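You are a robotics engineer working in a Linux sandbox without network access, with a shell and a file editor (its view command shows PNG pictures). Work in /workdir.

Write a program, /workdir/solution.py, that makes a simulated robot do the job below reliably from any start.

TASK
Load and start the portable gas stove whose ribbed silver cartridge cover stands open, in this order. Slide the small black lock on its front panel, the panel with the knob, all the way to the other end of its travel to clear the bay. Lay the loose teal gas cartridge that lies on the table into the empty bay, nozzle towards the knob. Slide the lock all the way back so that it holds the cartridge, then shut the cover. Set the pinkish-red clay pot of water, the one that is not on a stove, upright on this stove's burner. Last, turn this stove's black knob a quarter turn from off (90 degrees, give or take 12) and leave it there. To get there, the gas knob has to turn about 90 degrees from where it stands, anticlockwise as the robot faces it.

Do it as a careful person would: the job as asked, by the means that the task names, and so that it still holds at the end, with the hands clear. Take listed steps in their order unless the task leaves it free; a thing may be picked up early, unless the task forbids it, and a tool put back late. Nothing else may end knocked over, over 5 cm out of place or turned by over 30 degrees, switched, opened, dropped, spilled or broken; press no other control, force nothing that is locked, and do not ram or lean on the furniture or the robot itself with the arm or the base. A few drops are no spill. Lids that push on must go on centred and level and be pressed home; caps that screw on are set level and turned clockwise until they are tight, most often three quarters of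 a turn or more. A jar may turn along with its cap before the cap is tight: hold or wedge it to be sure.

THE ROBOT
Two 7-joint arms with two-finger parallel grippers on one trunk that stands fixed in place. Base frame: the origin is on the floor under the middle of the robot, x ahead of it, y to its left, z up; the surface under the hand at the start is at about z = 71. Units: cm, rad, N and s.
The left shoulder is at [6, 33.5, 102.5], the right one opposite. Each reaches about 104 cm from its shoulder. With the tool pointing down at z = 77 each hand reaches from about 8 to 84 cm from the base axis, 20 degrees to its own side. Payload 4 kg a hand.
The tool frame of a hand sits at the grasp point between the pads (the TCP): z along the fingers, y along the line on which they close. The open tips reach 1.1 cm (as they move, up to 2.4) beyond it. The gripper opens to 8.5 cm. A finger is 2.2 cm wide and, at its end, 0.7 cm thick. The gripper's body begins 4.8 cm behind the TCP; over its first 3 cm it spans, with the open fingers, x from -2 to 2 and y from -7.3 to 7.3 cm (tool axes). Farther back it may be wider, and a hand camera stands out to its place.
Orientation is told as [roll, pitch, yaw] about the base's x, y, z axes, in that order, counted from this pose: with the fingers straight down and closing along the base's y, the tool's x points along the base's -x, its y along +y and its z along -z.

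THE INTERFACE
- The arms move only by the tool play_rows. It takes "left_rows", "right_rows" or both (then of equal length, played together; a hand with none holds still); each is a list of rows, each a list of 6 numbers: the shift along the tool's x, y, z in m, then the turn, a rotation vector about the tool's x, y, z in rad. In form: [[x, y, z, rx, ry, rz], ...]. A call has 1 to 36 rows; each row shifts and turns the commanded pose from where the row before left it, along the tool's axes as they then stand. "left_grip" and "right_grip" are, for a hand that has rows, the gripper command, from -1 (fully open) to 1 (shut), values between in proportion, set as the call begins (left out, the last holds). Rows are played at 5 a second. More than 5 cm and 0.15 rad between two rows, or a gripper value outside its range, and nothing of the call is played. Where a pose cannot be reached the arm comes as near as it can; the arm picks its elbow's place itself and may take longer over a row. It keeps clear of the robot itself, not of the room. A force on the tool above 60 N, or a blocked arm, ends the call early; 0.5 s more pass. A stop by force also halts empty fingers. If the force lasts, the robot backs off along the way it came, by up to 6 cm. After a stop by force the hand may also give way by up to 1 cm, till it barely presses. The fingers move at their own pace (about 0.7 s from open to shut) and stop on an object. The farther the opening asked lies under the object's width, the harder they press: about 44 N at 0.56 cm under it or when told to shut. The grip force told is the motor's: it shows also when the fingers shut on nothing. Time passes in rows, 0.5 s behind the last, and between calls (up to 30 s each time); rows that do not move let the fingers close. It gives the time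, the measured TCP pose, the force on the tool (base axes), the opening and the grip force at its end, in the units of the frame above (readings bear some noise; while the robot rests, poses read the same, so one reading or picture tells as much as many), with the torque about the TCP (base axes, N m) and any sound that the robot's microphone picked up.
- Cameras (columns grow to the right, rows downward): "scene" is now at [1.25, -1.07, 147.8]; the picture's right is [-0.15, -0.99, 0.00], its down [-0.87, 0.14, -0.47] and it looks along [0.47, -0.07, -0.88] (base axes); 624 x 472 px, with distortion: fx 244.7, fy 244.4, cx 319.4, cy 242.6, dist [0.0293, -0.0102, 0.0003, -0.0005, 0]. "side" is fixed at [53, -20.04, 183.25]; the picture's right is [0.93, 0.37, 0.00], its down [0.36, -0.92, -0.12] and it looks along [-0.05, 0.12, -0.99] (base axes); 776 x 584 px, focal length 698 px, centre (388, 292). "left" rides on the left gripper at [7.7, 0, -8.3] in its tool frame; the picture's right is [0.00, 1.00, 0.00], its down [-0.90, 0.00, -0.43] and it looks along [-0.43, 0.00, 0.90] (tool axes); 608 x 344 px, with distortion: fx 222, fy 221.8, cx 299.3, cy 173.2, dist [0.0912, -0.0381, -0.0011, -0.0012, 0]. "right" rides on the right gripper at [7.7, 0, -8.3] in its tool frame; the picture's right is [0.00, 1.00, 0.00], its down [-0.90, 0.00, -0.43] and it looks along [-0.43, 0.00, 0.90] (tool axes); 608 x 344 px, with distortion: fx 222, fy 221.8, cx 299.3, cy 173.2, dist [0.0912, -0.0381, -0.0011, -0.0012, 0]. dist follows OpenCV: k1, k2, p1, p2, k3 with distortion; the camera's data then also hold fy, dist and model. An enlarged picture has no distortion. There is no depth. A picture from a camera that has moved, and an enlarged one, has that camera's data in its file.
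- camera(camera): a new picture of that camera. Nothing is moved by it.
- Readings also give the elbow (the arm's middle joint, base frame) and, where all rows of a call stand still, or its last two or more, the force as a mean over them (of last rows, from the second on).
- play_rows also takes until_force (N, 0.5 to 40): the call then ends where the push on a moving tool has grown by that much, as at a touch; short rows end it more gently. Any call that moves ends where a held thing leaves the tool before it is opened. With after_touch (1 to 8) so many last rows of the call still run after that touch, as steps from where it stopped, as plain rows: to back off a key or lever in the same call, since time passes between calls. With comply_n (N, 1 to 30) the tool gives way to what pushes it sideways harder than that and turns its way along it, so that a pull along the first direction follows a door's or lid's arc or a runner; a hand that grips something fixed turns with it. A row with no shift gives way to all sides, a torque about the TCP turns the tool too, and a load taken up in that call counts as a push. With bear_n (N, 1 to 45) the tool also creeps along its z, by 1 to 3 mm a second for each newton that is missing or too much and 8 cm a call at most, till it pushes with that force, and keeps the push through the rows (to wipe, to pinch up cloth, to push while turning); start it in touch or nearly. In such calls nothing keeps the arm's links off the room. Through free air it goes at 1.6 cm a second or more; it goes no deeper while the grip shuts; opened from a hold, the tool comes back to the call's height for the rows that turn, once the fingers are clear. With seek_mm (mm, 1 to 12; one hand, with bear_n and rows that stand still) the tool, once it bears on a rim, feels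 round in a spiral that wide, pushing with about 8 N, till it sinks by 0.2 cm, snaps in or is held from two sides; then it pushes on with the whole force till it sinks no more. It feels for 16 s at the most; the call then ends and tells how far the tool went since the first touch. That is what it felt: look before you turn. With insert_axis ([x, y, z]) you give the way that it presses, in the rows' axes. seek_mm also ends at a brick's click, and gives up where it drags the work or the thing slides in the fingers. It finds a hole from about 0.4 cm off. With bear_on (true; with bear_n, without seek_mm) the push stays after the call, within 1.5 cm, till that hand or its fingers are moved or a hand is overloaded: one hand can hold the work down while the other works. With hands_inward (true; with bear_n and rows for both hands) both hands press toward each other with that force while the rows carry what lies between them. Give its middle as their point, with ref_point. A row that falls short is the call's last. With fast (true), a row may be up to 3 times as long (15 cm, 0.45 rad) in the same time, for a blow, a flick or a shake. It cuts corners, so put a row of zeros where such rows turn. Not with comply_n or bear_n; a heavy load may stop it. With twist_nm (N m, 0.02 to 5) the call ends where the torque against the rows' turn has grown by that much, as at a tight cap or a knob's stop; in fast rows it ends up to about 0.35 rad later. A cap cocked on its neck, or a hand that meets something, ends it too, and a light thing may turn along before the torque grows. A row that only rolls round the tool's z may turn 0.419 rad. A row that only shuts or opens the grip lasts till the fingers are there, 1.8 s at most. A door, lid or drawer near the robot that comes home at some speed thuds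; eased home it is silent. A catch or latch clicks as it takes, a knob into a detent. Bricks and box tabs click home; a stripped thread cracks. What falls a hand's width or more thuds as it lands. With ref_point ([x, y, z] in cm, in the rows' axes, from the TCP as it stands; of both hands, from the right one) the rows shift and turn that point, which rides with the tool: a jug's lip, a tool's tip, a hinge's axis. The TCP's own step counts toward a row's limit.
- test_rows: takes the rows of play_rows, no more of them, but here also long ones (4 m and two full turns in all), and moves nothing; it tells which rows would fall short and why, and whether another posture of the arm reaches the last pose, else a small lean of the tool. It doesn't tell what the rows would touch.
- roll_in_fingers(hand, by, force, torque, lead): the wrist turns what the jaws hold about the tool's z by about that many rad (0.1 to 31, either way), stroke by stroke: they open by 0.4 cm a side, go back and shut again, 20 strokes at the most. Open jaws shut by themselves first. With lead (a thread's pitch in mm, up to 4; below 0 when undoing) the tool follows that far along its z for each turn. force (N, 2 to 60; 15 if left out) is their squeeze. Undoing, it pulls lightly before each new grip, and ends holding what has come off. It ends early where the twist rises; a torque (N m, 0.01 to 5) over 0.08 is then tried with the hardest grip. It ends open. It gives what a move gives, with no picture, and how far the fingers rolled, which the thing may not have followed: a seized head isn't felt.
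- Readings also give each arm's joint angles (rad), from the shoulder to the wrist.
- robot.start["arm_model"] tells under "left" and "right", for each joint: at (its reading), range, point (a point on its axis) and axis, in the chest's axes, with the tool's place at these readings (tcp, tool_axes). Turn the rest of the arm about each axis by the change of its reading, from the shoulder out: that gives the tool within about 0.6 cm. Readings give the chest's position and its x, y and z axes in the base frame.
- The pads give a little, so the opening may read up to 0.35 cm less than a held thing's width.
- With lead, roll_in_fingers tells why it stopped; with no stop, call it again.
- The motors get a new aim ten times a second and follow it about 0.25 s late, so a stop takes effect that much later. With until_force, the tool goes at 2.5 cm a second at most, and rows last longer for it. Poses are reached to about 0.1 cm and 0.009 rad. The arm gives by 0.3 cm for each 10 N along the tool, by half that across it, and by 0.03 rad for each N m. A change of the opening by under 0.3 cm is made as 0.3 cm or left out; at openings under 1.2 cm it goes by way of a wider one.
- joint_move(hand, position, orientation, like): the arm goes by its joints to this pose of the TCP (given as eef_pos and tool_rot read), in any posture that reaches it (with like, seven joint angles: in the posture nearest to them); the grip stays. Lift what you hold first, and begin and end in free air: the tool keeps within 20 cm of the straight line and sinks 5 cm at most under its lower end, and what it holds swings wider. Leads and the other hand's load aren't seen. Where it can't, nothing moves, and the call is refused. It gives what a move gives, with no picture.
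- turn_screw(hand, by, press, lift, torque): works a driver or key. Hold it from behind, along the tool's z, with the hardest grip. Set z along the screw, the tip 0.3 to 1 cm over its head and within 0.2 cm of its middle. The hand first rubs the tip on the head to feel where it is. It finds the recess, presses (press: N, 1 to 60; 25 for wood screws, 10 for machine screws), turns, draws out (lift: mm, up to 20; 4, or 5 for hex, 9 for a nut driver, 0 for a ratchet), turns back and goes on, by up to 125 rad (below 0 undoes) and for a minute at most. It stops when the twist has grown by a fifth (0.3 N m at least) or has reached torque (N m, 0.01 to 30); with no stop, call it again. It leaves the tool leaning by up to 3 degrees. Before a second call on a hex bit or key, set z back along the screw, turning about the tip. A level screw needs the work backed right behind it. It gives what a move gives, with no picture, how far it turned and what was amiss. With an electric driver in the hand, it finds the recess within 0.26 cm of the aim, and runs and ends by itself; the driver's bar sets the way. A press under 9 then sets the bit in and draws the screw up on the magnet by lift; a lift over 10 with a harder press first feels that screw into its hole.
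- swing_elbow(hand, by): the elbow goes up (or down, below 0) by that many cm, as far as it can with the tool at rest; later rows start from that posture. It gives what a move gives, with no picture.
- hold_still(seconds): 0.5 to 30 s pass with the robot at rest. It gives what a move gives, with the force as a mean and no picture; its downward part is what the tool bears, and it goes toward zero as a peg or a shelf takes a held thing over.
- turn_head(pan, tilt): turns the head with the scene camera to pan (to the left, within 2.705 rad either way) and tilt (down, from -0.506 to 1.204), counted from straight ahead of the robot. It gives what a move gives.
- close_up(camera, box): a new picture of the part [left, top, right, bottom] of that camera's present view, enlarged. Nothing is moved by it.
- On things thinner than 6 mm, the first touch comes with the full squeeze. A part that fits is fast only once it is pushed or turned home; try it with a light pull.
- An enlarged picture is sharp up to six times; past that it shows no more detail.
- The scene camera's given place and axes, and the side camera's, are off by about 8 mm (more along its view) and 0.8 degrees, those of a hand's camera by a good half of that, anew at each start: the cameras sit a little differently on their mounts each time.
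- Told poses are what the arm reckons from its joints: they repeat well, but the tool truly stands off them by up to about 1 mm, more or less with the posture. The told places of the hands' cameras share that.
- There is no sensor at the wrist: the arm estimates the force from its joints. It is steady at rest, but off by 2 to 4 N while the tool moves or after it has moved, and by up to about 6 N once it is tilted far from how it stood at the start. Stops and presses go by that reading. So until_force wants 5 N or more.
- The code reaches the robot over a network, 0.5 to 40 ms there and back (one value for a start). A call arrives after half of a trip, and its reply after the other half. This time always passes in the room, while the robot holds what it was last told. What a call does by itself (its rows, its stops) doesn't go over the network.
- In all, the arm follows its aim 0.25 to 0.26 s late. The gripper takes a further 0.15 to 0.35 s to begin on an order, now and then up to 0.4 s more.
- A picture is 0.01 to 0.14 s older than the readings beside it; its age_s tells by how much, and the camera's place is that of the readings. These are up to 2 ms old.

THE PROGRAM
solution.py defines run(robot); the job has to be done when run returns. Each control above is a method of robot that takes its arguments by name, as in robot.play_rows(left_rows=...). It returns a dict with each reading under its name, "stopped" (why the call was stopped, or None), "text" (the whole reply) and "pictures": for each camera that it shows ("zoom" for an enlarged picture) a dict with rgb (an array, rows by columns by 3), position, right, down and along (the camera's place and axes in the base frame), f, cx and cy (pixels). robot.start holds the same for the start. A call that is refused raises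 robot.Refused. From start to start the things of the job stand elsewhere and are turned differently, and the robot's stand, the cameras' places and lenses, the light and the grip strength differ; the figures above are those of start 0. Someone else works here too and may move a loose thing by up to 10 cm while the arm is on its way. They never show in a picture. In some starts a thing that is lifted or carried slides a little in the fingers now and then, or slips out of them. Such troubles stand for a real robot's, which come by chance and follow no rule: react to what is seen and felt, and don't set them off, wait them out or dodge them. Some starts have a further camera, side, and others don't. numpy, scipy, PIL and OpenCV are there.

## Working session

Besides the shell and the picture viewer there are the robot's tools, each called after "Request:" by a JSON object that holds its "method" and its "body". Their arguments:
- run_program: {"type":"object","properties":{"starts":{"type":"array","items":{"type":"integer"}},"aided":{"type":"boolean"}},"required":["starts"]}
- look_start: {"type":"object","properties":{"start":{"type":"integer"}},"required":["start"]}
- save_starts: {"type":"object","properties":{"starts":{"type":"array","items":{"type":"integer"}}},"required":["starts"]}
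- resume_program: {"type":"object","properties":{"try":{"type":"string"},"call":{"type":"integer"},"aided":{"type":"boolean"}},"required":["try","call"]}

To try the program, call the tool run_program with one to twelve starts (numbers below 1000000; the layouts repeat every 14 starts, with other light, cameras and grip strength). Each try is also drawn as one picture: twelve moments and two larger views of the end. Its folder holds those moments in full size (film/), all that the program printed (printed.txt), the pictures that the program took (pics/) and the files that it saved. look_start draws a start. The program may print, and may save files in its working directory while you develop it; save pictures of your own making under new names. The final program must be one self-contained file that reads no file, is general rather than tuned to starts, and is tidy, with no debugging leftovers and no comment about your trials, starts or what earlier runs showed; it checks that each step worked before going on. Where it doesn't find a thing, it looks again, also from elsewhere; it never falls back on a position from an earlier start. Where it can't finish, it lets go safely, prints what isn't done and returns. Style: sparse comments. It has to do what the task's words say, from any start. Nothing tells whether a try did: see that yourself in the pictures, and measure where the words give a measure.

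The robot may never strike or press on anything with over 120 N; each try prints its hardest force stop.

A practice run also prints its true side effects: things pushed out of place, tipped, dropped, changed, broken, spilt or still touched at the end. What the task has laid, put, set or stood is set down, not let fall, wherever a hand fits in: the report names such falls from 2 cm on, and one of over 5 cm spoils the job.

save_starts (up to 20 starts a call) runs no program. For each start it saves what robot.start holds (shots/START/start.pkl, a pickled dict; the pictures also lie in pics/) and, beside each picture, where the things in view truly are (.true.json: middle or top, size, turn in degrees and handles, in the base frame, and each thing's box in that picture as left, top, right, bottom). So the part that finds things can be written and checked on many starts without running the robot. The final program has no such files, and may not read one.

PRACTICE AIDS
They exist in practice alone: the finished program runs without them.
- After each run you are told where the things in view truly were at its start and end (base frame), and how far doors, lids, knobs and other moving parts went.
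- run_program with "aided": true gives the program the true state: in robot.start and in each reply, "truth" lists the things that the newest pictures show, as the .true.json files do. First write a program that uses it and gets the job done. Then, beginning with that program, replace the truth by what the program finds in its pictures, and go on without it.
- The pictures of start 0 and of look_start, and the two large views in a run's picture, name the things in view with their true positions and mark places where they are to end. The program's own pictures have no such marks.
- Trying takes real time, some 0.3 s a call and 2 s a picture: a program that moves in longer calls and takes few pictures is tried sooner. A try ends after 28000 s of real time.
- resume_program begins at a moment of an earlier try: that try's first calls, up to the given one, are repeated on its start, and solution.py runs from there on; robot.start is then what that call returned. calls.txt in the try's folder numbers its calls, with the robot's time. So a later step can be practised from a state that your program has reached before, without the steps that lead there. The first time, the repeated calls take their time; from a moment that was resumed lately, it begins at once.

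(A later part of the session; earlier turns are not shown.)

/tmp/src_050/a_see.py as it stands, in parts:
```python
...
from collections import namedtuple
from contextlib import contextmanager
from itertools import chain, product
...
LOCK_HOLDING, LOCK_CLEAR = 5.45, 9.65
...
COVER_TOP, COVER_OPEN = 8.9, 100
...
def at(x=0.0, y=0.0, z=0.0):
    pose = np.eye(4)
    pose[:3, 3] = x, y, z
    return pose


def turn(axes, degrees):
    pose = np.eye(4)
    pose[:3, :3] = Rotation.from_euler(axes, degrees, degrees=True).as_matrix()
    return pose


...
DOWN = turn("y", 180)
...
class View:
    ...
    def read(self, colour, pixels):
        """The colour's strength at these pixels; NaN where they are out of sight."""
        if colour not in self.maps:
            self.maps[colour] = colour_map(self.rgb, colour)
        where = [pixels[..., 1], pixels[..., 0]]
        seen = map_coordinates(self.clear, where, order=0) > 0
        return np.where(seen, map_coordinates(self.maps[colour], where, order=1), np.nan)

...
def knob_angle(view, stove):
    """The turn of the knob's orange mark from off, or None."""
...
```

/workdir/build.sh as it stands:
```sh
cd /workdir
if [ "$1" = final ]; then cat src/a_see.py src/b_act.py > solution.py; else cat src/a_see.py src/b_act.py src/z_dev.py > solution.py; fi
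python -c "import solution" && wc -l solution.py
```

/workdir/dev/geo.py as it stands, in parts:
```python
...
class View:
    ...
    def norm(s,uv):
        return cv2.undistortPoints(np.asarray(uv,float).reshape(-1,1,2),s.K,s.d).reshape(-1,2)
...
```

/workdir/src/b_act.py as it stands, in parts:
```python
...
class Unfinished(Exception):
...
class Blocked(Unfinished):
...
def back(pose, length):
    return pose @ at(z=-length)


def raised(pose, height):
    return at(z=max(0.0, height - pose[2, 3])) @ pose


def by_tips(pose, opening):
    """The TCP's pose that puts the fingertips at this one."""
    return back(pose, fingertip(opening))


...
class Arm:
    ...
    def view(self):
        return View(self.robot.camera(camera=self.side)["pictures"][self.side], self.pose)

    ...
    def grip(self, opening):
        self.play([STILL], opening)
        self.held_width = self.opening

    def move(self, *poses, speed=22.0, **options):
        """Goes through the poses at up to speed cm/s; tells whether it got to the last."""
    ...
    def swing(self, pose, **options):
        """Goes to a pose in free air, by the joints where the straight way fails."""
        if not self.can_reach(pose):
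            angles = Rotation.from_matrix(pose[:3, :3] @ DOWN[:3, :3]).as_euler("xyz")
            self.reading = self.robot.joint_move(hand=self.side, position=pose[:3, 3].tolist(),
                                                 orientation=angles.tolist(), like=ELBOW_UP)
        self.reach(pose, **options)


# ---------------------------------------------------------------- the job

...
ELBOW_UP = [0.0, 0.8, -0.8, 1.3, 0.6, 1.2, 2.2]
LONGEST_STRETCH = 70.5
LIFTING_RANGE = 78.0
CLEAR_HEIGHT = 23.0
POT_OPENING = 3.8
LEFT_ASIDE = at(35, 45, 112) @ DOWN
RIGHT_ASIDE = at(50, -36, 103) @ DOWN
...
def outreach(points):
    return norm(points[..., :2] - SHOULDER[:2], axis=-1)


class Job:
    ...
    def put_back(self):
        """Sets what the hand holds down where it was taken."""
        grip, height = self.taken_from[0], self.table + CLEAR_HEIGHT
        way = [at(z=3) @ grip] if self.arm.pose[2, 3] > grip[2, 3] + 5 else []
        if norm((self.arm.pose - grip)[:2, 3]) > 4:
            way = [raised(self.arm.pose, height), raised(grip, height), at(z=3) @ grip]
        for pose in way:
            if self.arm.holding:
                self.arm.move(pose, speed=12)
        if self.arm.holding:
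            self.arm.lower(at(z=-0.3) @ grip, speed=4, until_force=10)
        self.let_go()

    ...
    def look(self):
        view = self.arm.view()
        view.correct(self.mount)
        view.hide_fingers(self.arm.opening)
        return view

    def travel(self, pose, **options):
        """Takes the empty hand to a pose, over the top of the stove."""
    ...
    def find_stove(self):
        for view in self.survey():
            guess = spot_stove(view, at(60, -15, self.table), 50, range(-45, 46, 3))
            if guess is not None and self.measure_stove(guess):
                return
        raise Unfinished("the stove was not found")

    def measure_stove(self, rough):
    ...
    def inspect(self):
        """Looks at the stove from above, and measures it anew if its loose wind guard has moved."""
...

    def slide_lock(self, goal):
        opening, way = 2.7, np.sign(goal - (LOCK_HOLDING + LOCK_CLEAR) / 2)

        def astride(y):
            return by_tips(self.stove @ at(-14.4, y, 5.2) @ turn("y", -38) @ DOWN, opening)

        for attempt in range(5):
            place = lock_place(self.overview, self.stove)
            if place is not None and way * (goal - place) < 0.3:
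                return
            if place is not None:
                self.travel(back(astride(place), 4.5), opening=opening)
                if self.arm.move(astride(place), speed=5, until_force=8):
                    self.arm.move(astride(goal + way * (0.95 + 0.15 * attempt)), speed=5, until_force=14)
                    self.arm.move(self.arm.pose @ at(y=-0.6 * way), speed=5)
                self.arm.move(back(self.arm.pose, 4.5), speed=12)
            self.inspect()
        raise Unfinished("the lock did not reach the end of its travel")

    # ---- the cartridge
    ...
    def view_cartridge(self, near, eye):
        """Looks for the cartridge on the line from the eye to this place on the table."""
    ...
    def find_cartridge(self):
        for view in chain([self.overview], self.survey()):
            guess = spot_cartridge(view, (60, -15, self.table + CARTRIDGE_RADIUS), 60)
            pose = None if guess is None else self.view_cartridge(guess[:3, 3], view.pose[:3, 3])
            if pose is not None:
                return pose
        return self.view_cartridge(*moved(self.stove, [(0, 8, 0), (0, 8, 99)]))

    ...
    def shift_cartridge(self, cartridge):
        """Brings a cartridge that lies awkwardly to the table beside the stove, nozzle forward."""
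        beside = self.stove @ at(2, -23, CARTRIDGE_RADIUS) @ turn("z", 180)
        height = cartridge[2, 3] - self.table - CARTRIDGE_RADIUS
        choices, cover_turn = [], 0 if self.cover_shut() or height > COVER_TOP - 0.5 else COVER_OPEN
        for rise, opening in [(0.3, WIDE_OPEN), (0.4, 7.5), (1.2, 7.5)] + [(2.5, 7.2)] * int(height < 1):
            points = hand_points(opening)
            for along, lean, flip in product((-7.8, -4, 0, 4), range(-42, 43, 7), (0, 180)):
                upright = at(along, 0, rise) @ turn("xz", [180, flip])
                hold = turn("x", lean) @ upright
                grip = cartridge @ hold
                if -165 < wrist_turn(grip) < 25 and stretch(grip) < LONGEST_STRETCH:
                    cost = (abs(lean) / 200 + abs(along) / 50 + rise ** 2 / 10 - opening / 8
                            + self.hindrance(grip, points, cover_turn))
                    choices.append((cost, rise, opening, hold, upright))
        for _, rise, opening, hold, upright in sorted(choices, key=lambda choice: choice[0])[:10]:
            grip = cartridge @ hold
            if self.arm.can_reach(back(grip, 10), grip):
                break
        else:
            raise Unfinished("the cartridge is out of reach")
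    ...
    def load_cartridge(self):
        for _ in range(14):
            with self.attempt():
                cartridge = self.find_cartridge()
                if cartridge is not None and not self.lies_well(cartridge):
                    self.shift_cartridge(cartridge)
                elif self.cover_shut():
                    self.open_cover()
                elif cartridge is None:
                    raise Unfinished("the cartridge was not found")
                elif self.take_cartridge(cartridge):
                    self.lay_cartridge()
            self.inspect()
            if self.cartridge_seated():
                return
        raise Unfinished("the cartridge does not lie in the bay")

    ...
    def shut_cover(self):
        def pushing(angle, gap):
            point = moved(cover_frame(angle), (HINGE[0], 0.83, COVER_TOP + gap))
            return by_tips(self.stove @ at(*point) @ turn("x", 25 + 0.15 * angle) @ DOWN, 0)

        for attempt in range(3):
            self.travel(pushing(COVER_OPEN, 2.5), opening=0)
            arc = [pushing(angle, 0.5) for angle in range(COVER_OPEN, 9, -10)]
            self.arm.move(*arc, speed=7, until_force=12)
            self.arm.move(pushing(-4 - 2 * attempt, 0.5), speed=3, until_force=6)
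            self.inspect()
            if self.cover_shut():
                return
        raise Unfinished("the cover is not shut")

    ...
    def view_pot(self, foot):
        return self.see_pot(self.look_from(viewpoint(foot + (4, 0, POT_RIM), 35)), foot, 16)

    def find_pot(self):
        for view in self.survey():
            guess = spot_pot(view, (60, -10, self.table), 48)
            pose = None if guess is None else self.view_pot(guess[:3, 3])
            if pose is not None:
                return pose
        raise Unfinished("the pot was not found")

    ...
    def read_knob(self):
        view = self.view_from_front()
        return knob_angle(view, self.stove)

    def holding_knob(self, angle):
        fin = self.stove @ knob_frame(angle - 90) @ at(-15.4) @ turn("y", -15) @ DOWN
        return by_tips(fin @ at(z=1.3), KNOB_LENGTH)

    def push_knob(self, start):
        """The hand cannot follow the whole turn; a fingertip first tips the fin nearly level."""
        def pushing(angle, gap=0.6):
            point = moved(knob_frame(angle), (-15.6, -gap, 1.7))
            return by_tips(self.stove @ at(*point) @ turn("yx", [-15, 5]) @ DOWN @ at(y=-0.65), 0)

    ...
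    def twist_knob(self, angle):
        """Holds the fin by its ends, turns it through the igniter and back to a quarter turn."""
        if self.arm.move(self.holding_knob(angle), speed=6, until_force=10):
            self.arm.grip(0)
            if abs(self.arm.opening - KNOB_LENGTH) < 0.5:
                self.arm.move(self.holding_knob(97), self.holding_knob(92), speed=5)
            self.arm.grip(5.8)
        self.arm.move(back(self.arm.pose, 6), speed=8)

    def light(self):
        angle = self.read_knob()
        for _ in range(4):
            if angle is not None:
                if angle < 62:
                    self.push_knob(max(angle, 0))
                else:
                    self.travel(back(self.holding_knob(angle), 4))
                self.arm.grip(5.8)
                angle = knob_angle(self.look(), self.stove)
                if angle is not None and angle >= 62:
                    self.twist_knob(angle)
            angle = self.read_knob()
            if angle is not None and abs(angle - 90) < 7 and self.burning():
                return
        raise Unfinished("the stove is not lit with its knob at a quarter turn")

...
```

View /tmp/a.png

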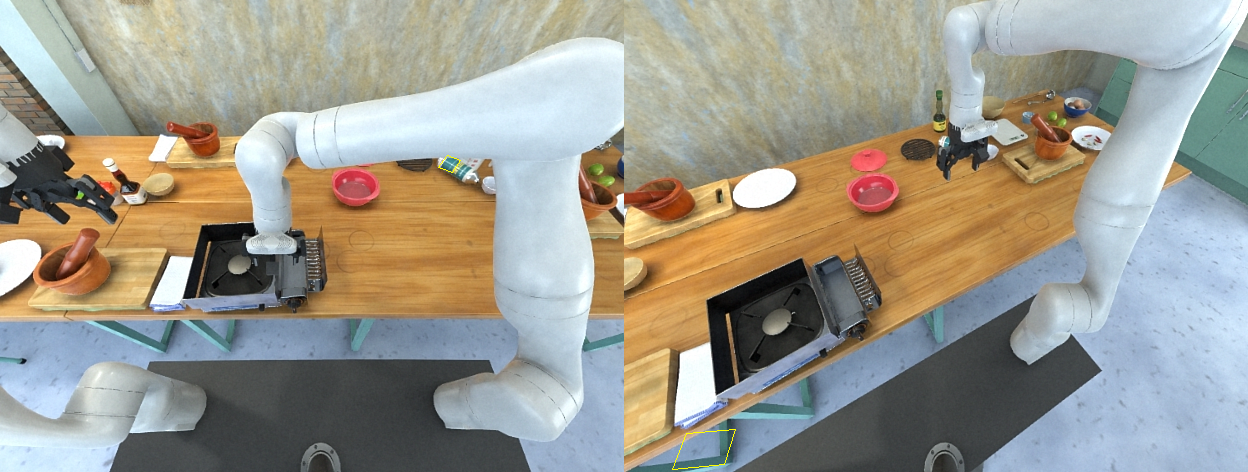

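```bash
cd /workdir && python - <<'P'
p='src/b_act.py'; s=open(p).read()
def rep(a,b):
    global s
    assert s.count(a)==1,(s.count(a),a)
    s=s.replace(a,b)
rep('''            self.reading = self.robot.joint_move(hand=self.side, position=pose[:3, 3].tolist(),
                                                 orientation=angles.tolist(), like=ELBOW_UP)
''','''            try:
                self.reading = self.robot.joint_move(hand=self.side, position=pose[:3, 3].tolist(),
                                                     orientation=angles.tolist(), like=ELBOW_UP)
            except self.robot.Refused as reason:
                raise Blocked(reason) from None
''')
rep('''        way = [at(z=3) @ grip] if self.arm.pose[2, 3] > grip[2, 3] + 5 else []
        if norm((self.arm.pose - grip)[:2, 3]) > 4:
            way = [raised(self.arm.pose, height), raised(grip, height), at(z=3) @ grip]
        for pose in way:
            if self.arm.holding:
                self.arm.move(pose, speed=12)
        if self.arm.holding:
''','''        if self.arm.holding and norm((self.arm.pose - grip)[:2, 3]) > 4:
            self.arm.move(raised(self.arm.pose, height), raised(grip, height), speed=12)
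        if self.arm.holding:
''')
rep('''            if guess is not None and self.measure_stove(guess):
                return
''','''            with suppress(Blocked):
                if guess is not None and self.measure_stove(guess):
                    return
''')
rep('''            pose = None if guess is None else self.view_cartridge(guess[:3, 3], view.pose[:3, 3])
            if pose is not None:
                return pose
''','''            if guess is None or outreach(guess[:3, 3]) > GRIPPING_RANGE:
                continue
            with suppress(Blocked):
                pose = self.view_cartridge(guess[:3, 3], view.pose[:3, 3])
                if pose is not None:
                    return pose
''')
rep('''            pose = None if guess is None else self.view_pot(guess[:3, 3])
            if pose is not None:
                return pose
''','''            with suppress(Blocked):
                pose = None if guess is None else self.view_pot(guess[:3, 3])
                if pose is not None:
                    return pose
''')
rep('LIFTING_RANGE = 78.0\n','LIFTING_RANGE, GRIPPING_RANGE = 78.0, 90.0\n')
rep('product((-7.8, -4, 0, 4), range','product((-7.5, -5.5, -3.5, 0, 3), range')
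rep('abs(along) / 50','along ** 2 / 200')
rep('raise Unfinished("the cartridge was not found")','raise Unfinished("the cartridge was not found within reach")')
rep('''            if place is not None:
                self.travel(back(astride(place), 4.5), opening=opening)
                if self.arm.move(astride(place), speed=5, until_force=8):
                    self.arm.move(astride(goal + way * (0.95 + 0.15 * attempt)), speed=5, until_force=14)
                    self.arm.move(self.arm.pose @ at(y=-0.6 * way), speed=5)
                self.arm.move(back(self.arm.pose, 4.5), speed=12)
            self.inspect()
        raise Unfinished("the lock did not reach the end of its travel")
''','''            if place is not None:
                with self.attempt():
                    self.push_lock(place, goal + way * (0.95 + 0.15 * attempt))
            self.inspect()
        raise Unfinished("the lock did not reach the end of its travel")
''')
rep('''    def slide_lock(self, goal):
        opening, way = 2.7, np.sign(goal - (LOCK_HOLDING + LOCK_CLEAR) / 2)

        def astride(y):
            return by_tips(self.stove @ at(-14.4, y, 5.2) @ turn("y", -38) @ DOWN, opening)

        for attempt in range(5):
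''','''    def push_lock(self, start, end):
        """Moves the tab with the fingers astride it."""
        def astride(y):
            return by_tips(self.stove @ at(-14.4, y, 5.2) @ turn("y", -38) @ DOWN, LOCK_OPENING)

        self.travel(back(astride(start), 4.5), opening=LOCK_OPENING)
        if self.arm.move(astride(start), speed=5, until_force=8):
            self.arm.move(astride(end), speed=5, until_force=14)
            self.arm.move(self.arm.pose @ at(y=0.6 * np.sign(start - end)), speed=5)
        self.arm.move(back(self.arm.pose, 4.5), speed=12)

    def slide_lock(self, goal):
        way = np.sign(goal - (LOCK_HOLDING + LOCK_CLEAR) / 2)
        for attempt in range(5):
''')
rep('POT_OPENING = 3.8\n','LOCK_OPENING, POT_OPENING, KNOB_OPENING = 2.7, 3.8, 5.8\n')
s=s.replace('self.arm.grip(5.8)','self.arm.grip(KNOB_OPENING)')
rep('''            self.travel(pushing(COVER_OPEN, 2.5), opening=0)
            arc = [pushing(angle, 0.5) for angle in range(COVER_OPEN, 9, -10)]
            self.arm.move(*arc, speed=7, until_force=12)
            self.arm.move(pushing(-4 - 2 * attempt, 0.5), speed=3, until_force=6)
''','''            with self.attempt():
                self.travel(pushing(COVER_OPEN, 2.5), opening=0)
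                arc = [pushing(angle, 0.5) for angle in range(COVER_OPEN, 9, -10)]
                self.arm.move(*arc, speed=7, until_force=12)
                self.arm.move(pushing(-4 - 2 * attempt, 0.5), speed=3, until_force=6)
''')
rep('''    def light(self):
        angle = self.read_knob()
        for _ in range(4):
            if angle is not None:
                if angle < 62:
                    self.push_knob(max(angle, 0))
                else:
                    self.travel(back(self.holding_knob(angle), 4))
                self.arm.grip(KNOB_OPENING)
                angle = knob_angle(self.look(), self.stove)
                if angle is not None and angle >= 62:
                    self.twist_knob(angle)
''','''    def turn_knob(self, angle):
        if angle < KNOB_GRIPPABLE:
            self.push_knob(max(angle, 0))
        else:
            self.travel(back(self.holding_knob(angle), 4))
        self.arm.grip(KNOB_OPENING)
        angle = knob_angle(self.look(), self.stove)
        if angle is not None and angle >= KNOB_GRIPPABLE:
            self.twist_knob(angle)

    def light(self):
        angle = self.read_knob()
        for _ in range(4):
            if angle is not None:
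                with self.attempt():
                    self.turn_knob(angle)
''')
rep('CLEAR_HEIGHT = 23.0\n','CLEAR_HEIGHT = 23.0\nKNOB_GRIPPABLE = 62\n')
open(p,'w').write(s)
p='src/a_see.py'; s=open(p).read()
rep('from contextlib import contextmanager','from contextlib import contextmanager, suppress')
open(p,'w').write(s)
P
sh build.sh; grep -n "def put_back" -A12 src/b_act.py; grep -n "def lower" -A9 src/b_act.py
```

```text
1306 solution.py
240:    def put_back(self):
241-        """Sets what the hand holds down where it was taken."""
242-        grip, height = self.taken_from[0], self.table + CLEAR_HEIGHT
243-        if self.arm.holding and norm((self.arm.pose - grip)[:2, 3]) > 4:
244-            self.arm.move(raised(self.arm.pose, height), raised(grip, height), speed=12)
245-        if self.arm.holding:
246-            self.arm.lower(at(z=-0.3) @ grip, speed=4, until_force=10)
247-        self.let_go()
248-
249-    @contextmanager
250-    def attempt(self):
251-        """Ends an attempt in which the arm is blocked, and puts back whatever is still held."""
252-        try:
116:    def lower(self, pose, **options):
117-        """Feels its way to a pose, past one early stop; tells whether it came near."""
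118-        for _ in range(2):
119-            self.move(pose, **options)
120-            if distance(self.pose, pose) < 1.3:
121-                return True
122-        return False
123-
124-    def can_reach(self, *poses):
125-        rows = [row(*leg) for leg in legs(self.pose, poses)]
```

Request:
{"method": "run_program", "body": {"starts": [301,302,303,304,305,306,307,308,309,310,311,312]}}

```text
start 301: the program ran to its end; ended at 227 s after 155 calls; force stops 0; side effects: none; picture: runs/056_start301/film.png
truly, at the start (base frame, cm): cartridge lock middle [43.9, 6.1, 78.2], slid to 4.2 (shut 0.0, open 4.2); gas cartridge middle [52.8, -17.0, 74.2], turned -90.0 degrees; first stove cartridge bay top [51.1, 4.2, 72.9], turned -86.0 degrees; cartridge cover middle [51.8, -4.2, 77.3], turned to 100.0 degrees (shut 0.0, open 100.0); clay pot middle [91.0, -22.9, 74.5], turned -132.0 degrees; first stove burner top [48.7, 21.2, 80.9], turned -86.0 degrees; gas knob middle [36.0, 2.9, 76.1], turned to 0.0 degrees (shut 0.0, open 100.0); wind guard middle [48.7, 21.2, 80.9], turned -86.0 degrees; gas stove middle [49.0, 16.4, 76.0], turned -86.0 degrees; folded hand towel middle [46.1, 43.1, 72.2], its own corners [[36.7, 48.3, 71.3], [36.6, 47.5, 71.9], [35.7, 46.6, 72.4], [37.3, 48.3, 73.0]], 27% lying open
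truly, at the end (base frame, cm): cartridge lock middle [43.9, 6.1, 78.2], slid to 4.2 (shut 0.0, open 4.2); gas cartridge middle [51.2, 4.3, 76.2], turned -86.0 degrees; first stove cartridge bay top [51.1, 4.2, 72.9], turned -86.0 degrees; cartridge cover middle [51.2, 2.7, 78.9], turned to -0.0 degrees (shut 0.0, open 100.0); clay pot middle [48.9, 21.3, 84.4], turned -73.0 degrees; first stove burner top [48.7, 21.2, 80.9], turned -86.0 degrees; gas knob middle [36.0, 2.9, 76.1], turned to 90.4 degrees (shut 0.0, open 100.0); wooden pestle middle [48.1, 67.2, 85.1], turned -100.0 degrees; folded hand towel middle [46.1, 43.1, 72.2], its own corners [[36.7, 48.3, 71.3], [36.6, 47.5, 71.9], [35.7, 46.6, 72.4], [37.3, 48.3, 73.0]], 27% lying open; wind guard middle [48.7, 21.2, 80.9], turned -86.0 degrees; wooden mortar middle [46.7, 70.4, 79.4], turned -50.0 degrees
truly, parts that move: cartridge lock slides from 0 (shut) to 42 (open) mm: 42 at the start, -0 to 42 on the way, 42 at the end; cartridge cover turns from 0 (shut) to 100 (open) degrees: 100 at the start, -0 to 100 on the way, -0 at the end; gas knob turns from 0 (shut) to 100 (open) degrees: 0 at the start, 0 to 90.4 on the way, 90.4 at the end
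Done.

start 302: the program ran to its end; ended at 194 s after 135 calls; force stops 0; side effects: none; picture: runs/056_start302/film.png
truly, at the start (base frame, cm): cartridge lock middle [38.9, 1.1, 78.2], slid to 4.2 (shut 0.0, open 4.2); gas cartridge middle [47.8, -22.0, 74.2], turned -90.0 degrees; first stove cartridge bay top [46.1, -0.8, 72.9], turned -86.0 degrees; cartridge cover middle [46.8, -9.2, 77.3], turned to 100.0 degrees (shut 0.0, open 100.0); clay pot middle [78.1, -24.0, 74.5], turned 178.0 degrees; first stove burner top [43.7, 16.2, 80.9], turned -86.0 degrees; gas knob middle [31.0, -2.1, 76.1], turned to 0.0 degrees (shut 0.0, open 100.0); wind guard middle [43.7, 16.2, 80.9], turned -86.0 degrees; gas stove middle [44.0, 11.4, 76.0], turned -86.0 degrees; folded hand towel middle [41.1, 38.1, 72.2], its own corners [[31.7, 43.3, 71.3], [31.6, 42.5, 71.9], [30.7, 41.6, 72.4], [32.3, 43.3, 73.0]], 27% lying open
truly, at the end (base frame, cm): cartridge lock middle [38.9, 1.0, 78.2], slid to 4.2 (shut 0.0, open 4.2); gas cartridge middle [46.2, -0.8, 76.2], turned -85.0 degrees; first stove cartridge bay top [46.1, -0.8, 72.9], turned -86.0 degrees; cartridge cover middle [46.2, -2.3, 78.9], turned to -0.0 degrees (shut 0.0, open 100.0); clay pot middle [43.9, 16.2, 84.4], turned 173.0 degrees; first stove burner top [43.7, 16.2, 80.9], turned -86.0 degrees; gas knob middle [31.0, -2.1, 76.1], turned to 89.6 degrees (shut 0.0, open 100.0); wooden pestle middle [43.1, 62.2, 85.1], turned -100.0 degrees; wooden mortar middle [41.7, 65.4, 79.4], turned -50.0 degrees; folded hand towel middle [41.1, 38.1, 72.2], its own corners [[31.7, 43.3, 71.3], [31.6, 42.5, 71.9], [30.7, 41.6, 72.4], [32.3, 43.3, 73.0]], 27% lying open; chopping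 board middle [43.1, 62.5, 72.9], turned -90.0 degrees; wind guard middle [43.7, 16.2, 80.9], turned -85.0 degrees; non-slip mat middle [42.8, 61.3, 71.2], turned -90.0 degrees
truly, parts that move: cartridge lock slides from 0 (shut) to 42 (open) mm: 42 at the start, -0 to 42 on the way, 42 at the end; cartridge cover turns from 0 (shut) to 100 (open) degrees: 100 at the start, -0 to 100 on the way, -0 at the end; gas knob turns from 0 (shut) to 100 (open) degrees: 0 at the start, 0 to 89.7 on the way, 89.6 at the end
Done.

start 303: the program ran to its end; ended at 217 s after 151 calls; force stops 0; side effects: none; picture: runs/056_start303/film.png
truly, at the start (base frame, cm): cartridge lock middle [43.9, 6.1, 78.2], slid to 4.2 (shut 0.0, open 4.2); gas cartridge middle [52.8, -17.0, 74.2], turned -90.0 degrees; first stove cartridge bay top [51.1, 4.2, 72.9], turned -86.0 degrees; cartridge cover middle [51.8, -4.2, 77.3], turned to 100.0 degrees (shut 0.0, open 100.0); clay pot middle [92.1, -8.9, 74.5], turned -1.0 degrees; first stove burner top [48.7, 21.2, 80.9], turned -86.0 degrees; gas knob middle [36.0, 2.9, 76.1], turned to 0.0 degrees (shut 0.0, open 100.0); wind guard middle [48.7, 21.2, 80.9], turned -86.0 degrees; gas stove middle [49.0, 16.4, 76.0], turned -86.0 degrees; folded hand towel middle [46.1, 43.1, 72.2], its own corners [[36.7, 48.3, 71.3], [36.6, 47.5, 71.9], [35.7, 46.6, 72.4], [37.3, 48.3, 73.0]], 27% lying open
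truly, at the end (base frame, cm): cartridge lock middle [43.9, 6.1, 78.2], slid to 4.2 (shut 0.0, open 4.2); gas cartridge middle [51.6, 4.7, 76.1], turned -86.0 degrees; first stove cartridge bay top [51.1, 4.2, 72.9], turned -86.0 degrees; cartridge cover middle [51.2, 2.7, 78.9], turned to -0.0 degrees (shut 0.0, open 100.0); clay pot middle [48.5, 21.3, 84.4], turned -8.0 degrees; first stove burner top [48.7, 21.2, 80.9], turned -86.0 degrees; gas knob middle [36.0, 2.9, 76.1], turned to 88.6 degrees (shut 0.0, open 100.0); wooden pestle middle [48.1, 67.2, 85.1], turned -100.0 degrees; folded hand towel middle [46.1, 43.1, 72.2], its own corners [[36.7, 48.3, 71.3], [36.6, 47.5, 71.9], [35.7, 46.6, 72.4], [37.3, 48.3, 73.0]], 27% lying open; wind guard middle [48.7, 21.2, 80.9], turned -86.0 degrees; wooden mortar middle [46.7, 70.4, 79.4], turned -50.0 degrees
truly, parts that move: cartridge lock slides from 0 (shut) to 42 (open) mm: 42 at the start, -0 to 42 on the way, 42 at the end; cartridge cover turns from 0 (shut) to 100 (open) degrees: 100 at the start, -0 to 100 on the way, -0 at the end; gas knob turns from 0 (shut) to 100 (open) degrees: 0 at the start, 0 to 88.6 on the way, 88.6 at the end
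Done.

start 304: the program ran to its end; ended at 224 s after 152 calls; force stops 0; side effects: none; picture: runs/056_start304/film.png
truly, at the start (base frame, cm): cartridge lock middle [48.9, 6.1, 78.2], slid to 4.2 (shut 0.0, open 4.2); gas cartridge middle [57.8, -17.0, 74.2], turned -90.0 degrees; first stove cartridge bay top [56.1, 4.2, 72.9], turned -86.0 degrees; cartridge cover middle [56.8, -4.2, 77.3], turned to 100.0 degrees (shut 0.0, open 100.0); clay pot middle [89.2, -23.4, 74.5], turned 44.0 degrees; first stove burner top [53.7, 21.2, 80.9], turned -86.0 degrees; gas knob middle [41.0, 2.9, 76.1], turned to 0.0 degrees (shut 0.0, open 100.0); wind guard middle [53.7, 21.2, 80.9], turned -86.0 degrees; gas stove middle [54.0, 16.4, 76.0], turned -86.0 degrees; folded hand towel middle [51.1, 43.1, 72.2], its own corners [[41.7, 48.3, 71.3], [41.6, 47.5, 71.9], [40.7, 46.6, 72.4], [42.3, 48.3, 73.0]], 27% lying open
truly, at the end (base frame, cm): cartridge lock middle [48.9, 6.1, 78.2], slid to 4.2 (shut 0.0, open 4.2); gas cartridge middle [56.0, 4.6, 76.2], turned -85.0 degrees; first stove cartridge bay top [56.1, 4.2, 72.9], turned -86.0 degrees; cartridge cover middle [56.2, 2.7, 78.9], turned to -0.0 degrees (shut 0.0, open 100.0); clay pot middle [53.9, 21.2, 84.4], turned 108.0 degrees; first stove burner top [53.7, 21.2, 80.9], turned -86.0 degrees; gas knob middle [41.0, 2.9, 76.1], turned to 90.5 degrees (shut 0.0, open 100.0); wooden pestle middle [53.1, 67.2, 85.1], turned -100.0 degrees; folded hand towel middle [51.1, 43.1, 72.2], its own corners [[41.7, 48.3, 71.3], [41.6, 47.5, 71.9], [40.7, 46.6, 72.4], [42.3, 48.3, 73.0]], 27% lying open; wind guard middle [53.7, 21.2, 80.9], turned -86.0 degrees
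truly, parts that move: cartridge lock slides from 0 (shut) to 42 (open) mm: 42 at the start, -0 to 42 on the way, 42 at the end; cartridge cover turns from 0 (shut) to 100 (open) degrees: 100 at the start, -0 to 100 on the way, -0 at the end; gas knob turns from 0 (shut) to 100 (open) degrees: 0 at the start, 0 to 90.5 on the way, 90.5 at the end
Done.

start 305: the program ran to its end; ended at 218 s after 151 calls; force stops 0; side effects: none; picture: runs/056_start305/film.png
truly, at the start (base frame, cm): cartridge lock middle [43.9, 6.1, 78.2], slid to 4.2 (shut 0.0, open 4.2); gas cartridge middle [52.9, -17.0, 74.2], turned -90.0 degrees; first stove cartridge bay top [51.1, 4.2, 72.9], turned -85.0 degrees; cartridge cover middle [51.8, -4.2, 77.3], turned to 100.0 degrees (shut 0.0, open 100.0); clay pot middle [90.4, -13.7, 74.5], turned -80.0 degrees; first stove burner top [48.7, 21.2, 80.9], turned -85.0 degrees; gas knob middle [36.0, 2.9, 76.1], turned to 0.0 degrees (shut 0.0, open 100.0); wind guard middle [48.7, 21.2, 80.9], turned -85.0 degrees; gas stove middle [49.0, 16.4, 76.0], turned -85.0 degrees; folded hand towel middle [46.1, 43.1, 72.2], its own corners [[36.7, 48.3, 71.3], [36.6, 47.5, 71.9], [35.7, 46.6, 72.4], [37.3, 48.4, 73.0]], 27% lying open
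truly, at the end (base frame, cm): cartridge lock middle [43.9, 6.1, 78.2], slid to 4.2 (shut 0.0, open 4.2); gas cartridge middle [51.2, 4.3, 76.2], turned -86.0 degrees; first stove cartridge bay top [51.1, 4.2, 72.9], turned -85.0 degrees; cartridge cover middle [51.2, 2.8, 78.9], turned to -0.0 degrees (shut 0.0, open 100.0); clay pot middle [49.0, 21.2, 84.4], turned -72.0 degrees; first stove burner top [48.7, 21.2, 80.9], turned -85.0 degrees; gas knob middle [36.0, 2.9, 76.1], turned to 89.5 degrees (shut 0.0, open 100.0); wooden pestle middle [48.1, 67.2, 85.1], turned -100.0 degrees; folded hand towel middle [46.1, 43.1, 72.2], its own corners [[36.7, 48.3, 71.3], [36.6, 47.5, 71.9], [35.7, 46.6, 72.4], [37.3, 48.4, 73.0]], 27% lying open; wind guard middle [48.7, 21.2, 80.9], turned -85.0 degrees; wooden mortar middle [46.7, 70.4, 79.4], turned -50.0 degrees
truly, parts that move: cartridge lock slides from 0 (shut) to 42 (open) mm: 42 at the start, -0 to 42 on the way, 42 at the end; cartridge cover turns from 0 (shut) to 100 (open) degrees: 100 at the start, -0 to 100 on the way, -0 at the end; gas knob turns from 0 (shut) to 100 (open) degrees: 0 at the start, 0 to 89.6 on the way, 89.5 at the end
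Done.

start 306: the program ran to its end; ended at 227 s after 155 calls; force stops 0; side effects: none; picture: runs/056_start306/film.png
truly, at the start (base frame, cm): cartridge lock middle [43.9, 6.1, 78.2], slid to 4.2 (shut 0.0, open 4.2); gas cartridge middle [52.8, -17.0, 74.2], turned -90.0 degrees; first stove cartridge bay top [51.1, 4.2, 72.9], turned -86.0 degrees; cartridge cover middle [51.8, -4.2, 77.3], turned to 100.0 degrees (shut 0.0, open 100.0); clay pot middle [84.0, -25.3, 74.5], turned -117.0 degrees; first stove burner top [48.7, 21.2, 80.9], turned -86.0 degrees; gas knob middle [36.0, 2.9, 76.1], turned to 0.0 degrees (shut 0.0, open 100.0); wind guard middle [48.7, 21.2, 80.9], turned -86.0 degrees; gas stove middle [49.0, 16.4, 76.0], turned -86.0 degrees; folded hand towel middle [46.1, 43.1, 72.2], its own corners [[36.7, 48.3, 71.3], [36.6, 47.5, 71.9], [35.7, 46.6, 72.4], [37.3, 48.3, 73.0]], 27% lying open
truly, at the end (base frame, cm): cartridge lock middle [43.9, 6.1, 78.2], slid to 4.2 (shut 0.0, open 4.2); gas cartridge middle [51.2, 4.2, 76.2], turned -86.0 degrees; first stove cartridge bay top [51.1, 4.2, 72.9], turned -86.0 degrees; cartridge cover middle [51.2, 2.7, 78.9], turned to -0.0 degrees (shut 0.0, open 100.0); clay pot middle [48.8, 21.3, 84.4], turned -71.0 degrees; first stove burner top [48.7, 21.2, 80.9], turned -86.0 degrees; gas knob middle [36.0, 2.9, 76.1], turned to 92.8 degrees (shut 0.0, open 100.0); wooden pestle middle [48.1, 67.2, 85.1], turned -100.0 degrees; folded hand towel middle [46.1, 43.1, 72.2], its own corners [[36.7, 48.3, 71.3], [36.6, 47.5, 71.9], [35.7, 46.6, 72.4], [37.3, 48.3, 73.0]], 27% lying open; wind guard middle [48.7, 21.2, 80.9], turned -86.0 degrees; wooden mortar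 middle [46.7, 70.4, 79.4], turned -50.0 degrees
truly, parts that move: cartridge lock slides from 0 (shut) to 42 (open) mm: 42 at the start, -0 to 42 on the way, 42 at the end; cartridge cover turns from 0 (shut) to 100 (open) degrees: 100 at the start, -0 to 100 on the way, -0 at the end; gas knob turns from 0 (shut) to 100 (open) degrees: 0 at the start, 0 to 92.8 on the way, 92.8 at the end
Done.

start 307: the program ran to its end; ended at 311 s after 209 calls; force stops 0; side effects: none; picture: runs/056_start307/film.png
truly, at the start (base frame, cm): cartridge lock middle [48.9, 6.1, 78.2], slid to 4.2 (shut 0.0, open 4.2); gas cartridge middle [57.8, -17.0, 74.2], turned -90.0 degrees; first stove cartridge bay top [56.1, 4.2, 72.9], turned -86.0 degrees; cartridge cover middle [56.8, -4.2, 77.3], turned to 100.0 degrees (shut 0.0, open 100.0); clay pot middle [84.8, -17.1, 74.5], turned 8.0 degrees; first stove burner top [53.7, 21.2, 80.9], turned -86.0 degrees; gas knob middle [41.0, 2.9, 76.1], turned to 0.0 degrees (shut 0.0, open 100.0); wind guard middle [53.7, 21.2, 80.9], turned -86.0 degrees; gas stove middle [54.0, 16.4, 76.0], turned -86.0 degrees; folded hand towel middle [51.1, 43.1, 72.2], its own corners [[41.7, 48.3, 71.3], [41.6, 47.5, 71.9], [40.7, 46.6, 72.4], [42.3, 48.3, 73.0]], 27% lying open
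truly, at the end (base frame, cm): cartridge lock middle [48.9, 6.1, 78.2], slid to 4.2 (shut 0.0, open 4.2); gas cartridge middle [56.4, 4.6, 76.2], turned 94.0 degrees; first stove cartridge bay top [56.1, 4.2, 72.9], turned -86.0 degrees; cartridge cover middle [56.2, 2.7, 78.9], turned to -0.0 degrees (shut 0.0, open 100.0); clay pot middle [54.2, 21.4, 84.4], turned -8.0 degrees; first stove burner top [53.7, 21.2, 80.9], turned -86.0 degrees; gas knob middle [41.0, 2.9, 76.1], turned to 90.3 degrees (shut 0.0, open 100.0); wooden pestle middle [53.1, 67.2, 85.1], turned -100.0 degrees; folded hand towel middle [51.1, 43.1, 72.2], its own corners [[41.7, 48.3, 71.3], [41.6, 47.5, 71.9], [40.7, 46.6, 72.4], [42.3, 48.3, 73.0]], 27% lying open; wind guard middle [53.7, 21.2, 80.9], turned -86.0 degrees; wooden mortar middle [51.7, 70.4, 79.4], turned -50.0 degrees
truly, parts that move: cartridge lock slides from 0 (shut) to 42 (open) mm: 42 at the start, -0 to 42 on the way, 42 at the end; cartridge cover turns from 0 (shut) to 100 (open) degrees: 100 at the start, -0 to 100 on the way, -0 at the end; gas knob turns from 0 (shut) to 100 (open) degrees: 0 at the start, 0 to 90.3 on the way, 90.3 at the end
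Done.

start 308: the program ran to its end; ended at 195 s after 135 calls; force stops 0; side effects: none; picture: runs/056_start308/film.png
truly, at the start (base frame, cm): cartridge lock middle [43.9, 6.1, 78.2], slid to 4.2 (shut 0.0, open 4.2); gas cartridge middle [52.8, -17.0, 74.2], turned -90.0 degrees; first stove cartridge bay top [51.1, 4.2, 72.9], turned -86.0 degrees; cartridge cover middle [51.8, -4.2, 77.3], turned to 100.0 degrees (shut 0.0, open 100.0); clay pot middle [81.6, -16.5, 74.5], turned -175.0 degrees; first stove burner top [48.7, 21.2, 80.9], turned -86.0 degrees; gas knob middle [36.0, 2.9, 76.1], turned to 0.0 degrees (shut 0.0, open 100.0); wind guard middle [48.7, 21.2, 80.9], turned -86.0 degrees; gas stove middle [49.0, 16.4, 76.0], turned -86.0 degrees; folded hand towel middle [46.1, 43.1, 72.2], its own corners [[36.7, 48.3, 71.3], [36.6, 47.5, 71.9], [35.7, 46.6, 72.4], [37.3, 48.3, 73.0]], 27% lying open
truly, at the end (base frame, cm): cartridge lock middle [43.9, 6.1, 78.2], slid to 4.2 (shut 0.0, open 4.2); gas cartridge middle [51.1, 4.6, 76.2], turned -86.0 degrees; first stove cartridge bay top [51.1, 4.2, 72.9], turned -86.0 degrees; cartridge cover middle [51.2, 2.7, 78.9], turned to -0.0 degrees (shut 0.0, open 100.0); clay pot middle [48.7, 21.3, 84.4], turned -178.0 degrees; first stove burner top [48.7, 21.2, 80.9], turned -86.0 degrees; gas knob middle [36.0, 2.9, 76.1], turned to 90.6 degrees (shut 0.0, open 100.0); wooden pestle middle [48.1, 67.2, 85.1], turned -100.0 degrees; folded hand towel middle [46.1, 43.1, 72.2], its own corners [[36.7, 48.3, 71.3], [36.6, 47.5, 71.9], [35.7, 46.6, 72.4], [37.3, 48.3, 73.0]], 27% lying open; wind guard middle [48.7, 21.2, 80.9], turned -86.0 degrees; wooden mortar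 middle [46.7, 70.4, 79.4], turned -50.0 degrees
truly, parts that move: cartridge lock slides from 0 (shut) to 42 (open) mm: 42 at the start, -0 to 42 on the way, 42 at the end; cartridge cover turns from 0 (shut) to 100 (open) degrees: 100 at the start, -0 to 100 on the way, -0 at the end; gas knob turns from 0 (shut) to 100 (open) degrees: 0 at the start, 0 to 90.7 on the way, 90.6 at the end
Done.

start 309: the program ran to its end; ended at 232 s after 155 calls; force stops 0; side effects: none; picture: runs/056_start309/film.png
truly, at the start (base frame, cm): cartridge lock middle [38.9, 11.1, 78.2], slid to 4.2 (shut 0.0, open 4.2); gas cartridge middle [47.9, -12.0, 74.2], turned -90.0 degrees; first stove cartridge bay top [46.1, 9.2, 72.9], turned -85.0 degrees; cartridge cover middle [46.8, 0.8, 77.3], turned to 100.0 degrees (shut 0.0, open 100.0); clay pot middle [84.1, -15.3, 74.5], turned 48.0 degrees; first stove burner top [43.7, 26.2, 80.9], turned -85.0 degrees; gas knob middle [31.0, 7.9, 76.1], turned to 0.0 degrees (shut 0.0, open 100.0); wind guard middle [43.7, 26.2, 80.9], turned -85.0 degrees; gas stove middle [44.0, 21.4, 76.0], turned -85.0 degrees; folded hand towel middle [41.1, 48.1, 72.2], its own corners [[31.7, 53.3, 71.3], [31.6, 52.5, 71.9], [30.7, 51.6, 72.4], [32.3, 53.4, 73.0]], 27% lying open
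truly, at the end (base frame, cm): cartridge lock middle [38.9, 11.1, 78.2], slid to 4.2 (shut 0.0, open 4.2); gas cartridge middle [46.4, 8.9, 76.2], turned -86.0 degrees; first stove cartridge bay top [46.1, 9.2, 72.9], turned -86.0 degrees; cartridge cover middle [46.2, 7.8, 78.9], turned to -0.0 degrees (shut 0.0, open 100.0); clay pot middle [43.7, 26.2, 84.4], turned 108.0 degrees; first stove burner top [43.7, 26.2, 80.9], turned -86.0 degrees; gas knob middle [31.0, 7.9, 76.1], turned to 89.9 degrees (shut 0.0, open 100.0); wind guard middle [43.7, 26.2, 80.9], turned -86.0 degrees; wooden pestle middle [43.1, 72.2, 85.1], turned -100.0 degrees; folded hand towel middle [41.1, 48.1, 72.2], its own corners [[31.7, 53.3, 71.3], [31.6, 52.5, 71.9], [30.7, 51.6, 72.4], [32.3, 53.4, 73.0]], 27% lying open; gas stove middle [44.0, 21.4, 76.0], turned -86.0 degrees
truly, parts that move: cartridge lock slides from 0 (shut) to 42 (open) mm: 42 at the start, -0 to 42 on the way, 42 at the end; cartridge cover turns from 0 (shut) to 100 (open) degrees: 100 at the start, -0 to 100 on the way, -0 at the end; gas knob turns from 0 (shut) to 100 (open) degrees: 0 at the start, 0 to 89.9 on the way, 89.9 at the end
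Done.

start 310: the program ran to its end; ended at 228 s after 159 calls; force stops 0; side effects: none; picture: runs/056_start310/film.png
truly, at the start (base frame, cm): cartridge lock middle [38.9, 6.1, 78.2], slid to 4.2 (shut 0.0, open 4.2); gas cartridge middle [47.8, -17.0, 74.2], turned -90.0 degrees; first stove cartridge bay top [46.1, 4.2, 72.9], turned -86.0 degrees; cartridge cover middle [46.8, -4.2, 77.3], turned to 100.0 degrees (shut 0.0, open 100.0); clay pot middle [82.1, -16.6, 74.5], turned -143.0 degrees; first stove burner top [43.7, 21.2, 80.9], turned -86.0 degrees; gas knob middle [31.0, 2.9, 76.1], turned to 0.0 degrees (shut 0.0, open 100.0); wind guard middle [43.7, 21.2, 80.9], turned -86.0 degrees; gas stove middle [44.0, 16.4, 76.0], turned -86.0 degrees; folded hand towel middle [41.1, 43.1, 72.2], its own corners [[31.7, 48.3, 71.3], [31.6, 47.5, 71.9], [30.7, 46.6, 72.4], [32.3, 48.3, 73.0]], 27% lying open
truly, at the end (base frame, cm): cartridge lock middle [38.9, 6.1, 78.2], slid to 4.2 (shut 0.0, open 4.2); gas cartridge middle [46.3, 4.6, 76.2], turned -86.0 degrees; first stove cartridge bay top [46.1, 4.2, 72.9], turned -86.0 degrees; cartridge cover middle [46.2, 2.7, 78.9], turned to -0.0 degrees (shut 0.0, open 100.0); clay pot middle [43.8, 21.2, 84.4], turned -71.0 degrees; first stove burner top [43.7, 21.2, 80.9], turned -86.0 degrees; gas knob middle [31.0, 2.9, 76.1], turned to 89.4 degrees (shut 0.0, open 100.0); wooden pestle middle [43.1, 67.2, 85.1], turned -100.0 degrees; folded hand towel middle [41.1, 43.1, 72.2], its own corners [[31.7, 48.3, 71.3], [31.6, 47.5, 71.9], [30.7, 46.6, 72.4], [32.3, 48.3, 73.0]], 27% lying open; wind guard middle [43.7, 21.2, 80.9], turned -86.0 degrees; wooden mortar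 middle [41.7, 70.4, 79.4], turned -50.0 degrees
truly, parts that move: cartridge lock slides from 0 (shut) to 42 (open) mm: 42 at the start, -0 to 42 on the way, 42 at the end; cartridge cover turns from 0 (shut) to 100 (open) degrees: 100 at the start, -0 to 100 on the way, -0 at the end; gas knob turns from 0 (shut) to 100 (open) degrees: 0 at the start, 0 to 89.4 on the way, 89.4 at the end
Done.

start 311: the program ran to its end; ended at 224 s after 154 calls; force stops 0; side effects: none; picture: runs/056_start311/film.png
truly, at the start (base frame, cm): cartridge lock middle [38.9, 11.1, 78.2], slid to 4.2 (shut 0.0, open 4.2); gas cartridge middle [47.8, -12.0, 74.2], turned -90.0 degrees; first stove cartridge bay top [46.1, 9.2, 72.9], turned -86.0 degrees; cartridge cover middle [46.8, 0.8, 77.3], turned to 100.0 degrees (shut 0.0, open 100.0); clay pot middle [80.1, -14.2, 74.5], turned -83.0 degrees; first stove burner top [43.7, 26.2, 80.9], turned -86.0 degrees; gas knob middle [31.0, 7.9, 76.1], turned to 0.0 degrees (shut 0.0, open 100.0); wind guard middle [43.7, 26.2, 80.9], turned -86.0 degrees; gas stove middle [44.0, 21.4, 76.0], turned -86.0 degrees; folded hand towel middle [41.1, 48.1, 72.2], its own corners [[31.7, 53.3, 71.3], [31.6, 52.5, 71.9], [30.7, 51.6, 72.4], [32.3, 53.3, 73.0]], 27% lying open
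truly, at the end (base frame, cm): cartridge lock middle [38.9, 11.0, 78.2], slid to 4.2 (shut 0.0, open 4.2); gas cartridge middle [46.1, 9.4, 76.2], turned -86.0 degrees; first stove cartridge bay top [46.2, 9.2, 72.9], turned -85.0 degrees; cartridge cover middle [46.2, 7.7, 78.9], turned to -0.0 degrees (shut 0.0, open 100.0); clay pot middle [44.0, 26.4, 84.4], turned -71.0 degrees; first stove burner top [43.7, 26.1, 80.9], turned -85.0 degrees; gas knob middle [31.0, 7.8, 76.1], turned to 89.7 degrees (shut 0.0, open 100.0); wind guard middle [43.7, 26.1, 80.9], turned -85.0 degrees; wooden pestle middle [43.1, 72.2, 85.1], turned -100.0 degrees; folded hand towel middle [41.1, 48.1, 72.2], its own corners [[31.7, 53.3, 71.3], [31.6, 52.5, 71.9], [30.7, 51.6, 72.4], [32.3, 53.3, 73.0]], 27% lying open; gas stove middle [44.0, 21.3, 76.0], turned -85.0 degrees
truly, parts that move: cartridge lock slides from 0 (shut) to 42 (open) mm: 42 at the start, -0 to 42 on the way, 42 at the end; cartridge cover turns from 0 (shut) to 100 (open) degrees: 100 at the start, -0 to 100 on the way, -0 at the end; gas knob turns from 0 (shut) to 100 (open) degrees: 0 at the start, 0 to 89.7 on the way, 89.7 at the end
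Interrupted: stopped in row 7 (right hand): the held thing left the tool; the commanded pose is now the measured one
Done.

start 312: the program ran to its end; ended at 227 s after 155 calls; force stops 0; side effects: none; picture: runs/056_start312/film.png
truly, at the start (base frame, cm): cartridge lock middle [43.9, 6.1, 78.2], slid to 4.2 (shut 0.0, open 4.2); gas cartridge middle [52.9, -17.0, 74.2], turned -90.0 degrees; first stove cartridge bay top [51.1, 4.2, 72.9], turned -85.0 degrees; cartridge cover middle [51.8, -4.2, 77.3], turned to 100.0 degrees (shut 0.0, open 100.0); clay pot middle [90.9, -0.3, 74.5], turned -78.0 degrees; first stove burner top [48.7, 21.2, 80.9], turned -85.0 degrees; gas knob middle [36.0, 2.9, 76.1], turned to 0.0 degrees (shut 0.0, open 100.0); wind guard middle [48.7, 21.2, 80.9], turned -85.0 degrees; gas stove middle [49.0, 16.4, 76.0], turned -85.0 degrees; folded hand towel middle [46.1, 43.1, 72.2], its own corners [[36.7, 48.3, 71.3], [36.6, 47.5, 71.9], [35.7, 46.6, 72.4], [37.3, 48.4, 73.0]], 27% lying open; wooden pestle middle [48.1, 67.2, 85.1], turned -100.0 degrees
truly, at the end (base frame, cm): cartridge lock middle [43.9, 6.1, 78.2], slid to 4.2 (shut 0.0, open 4.2); gas cartridge middle [51.3, 4.6, 76.2], turned -85.0 degrees; first stove cartridge bay top [51.1, 4.2, 72.9], turned -85.0 degrees; cartridge cover middle [51.2, 2.7, 78.9], turned to -0.0 degrees (shut 0.0, open 100.0); clay pot middle [49.0, 21.2, 84.4], turned -71.0 degrees; first stove burner top [48.7, 21.2, 80.9], turned -85.0 degrees; gas knob middle [36.0, 2.9, 76.1], turned to 89.6 degrees (shut 0.0, open 100.0); wooden pestle middle [48.1, 67.2, 85.1], turned -100.0 degrees; folded hand towel middle [46.1, 43.1, 72.2], its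 own corners [[36.7, 48.3, 71.3], [36.6, 47.5, 71.9], [35.7, 46.6, 72.4], [37.3, 48.4, 73.0]], 27% lying open; wind guard middle [48.7, 21.2, 80.9], turned -85.0 degrees; wooden mortar middle [46.7, 70.4, 79.4], turned -50.0 degrees
truly, parts that move: cartridge lock slides from 0 (shut) to 42 (open) mm: 42 at the start, -0 to 42 on the way, 42 at the end; cartridge cover turns from 0 (shut) to 100 (open) degrees: 100 at the start, -0 to 100 on the way, -0 at the end; gas knob turns from 0 (shut) to 100 (open) degrees: 0 at the start, 0 to 89.6 on the way, 89.6 at the end
Done.
```

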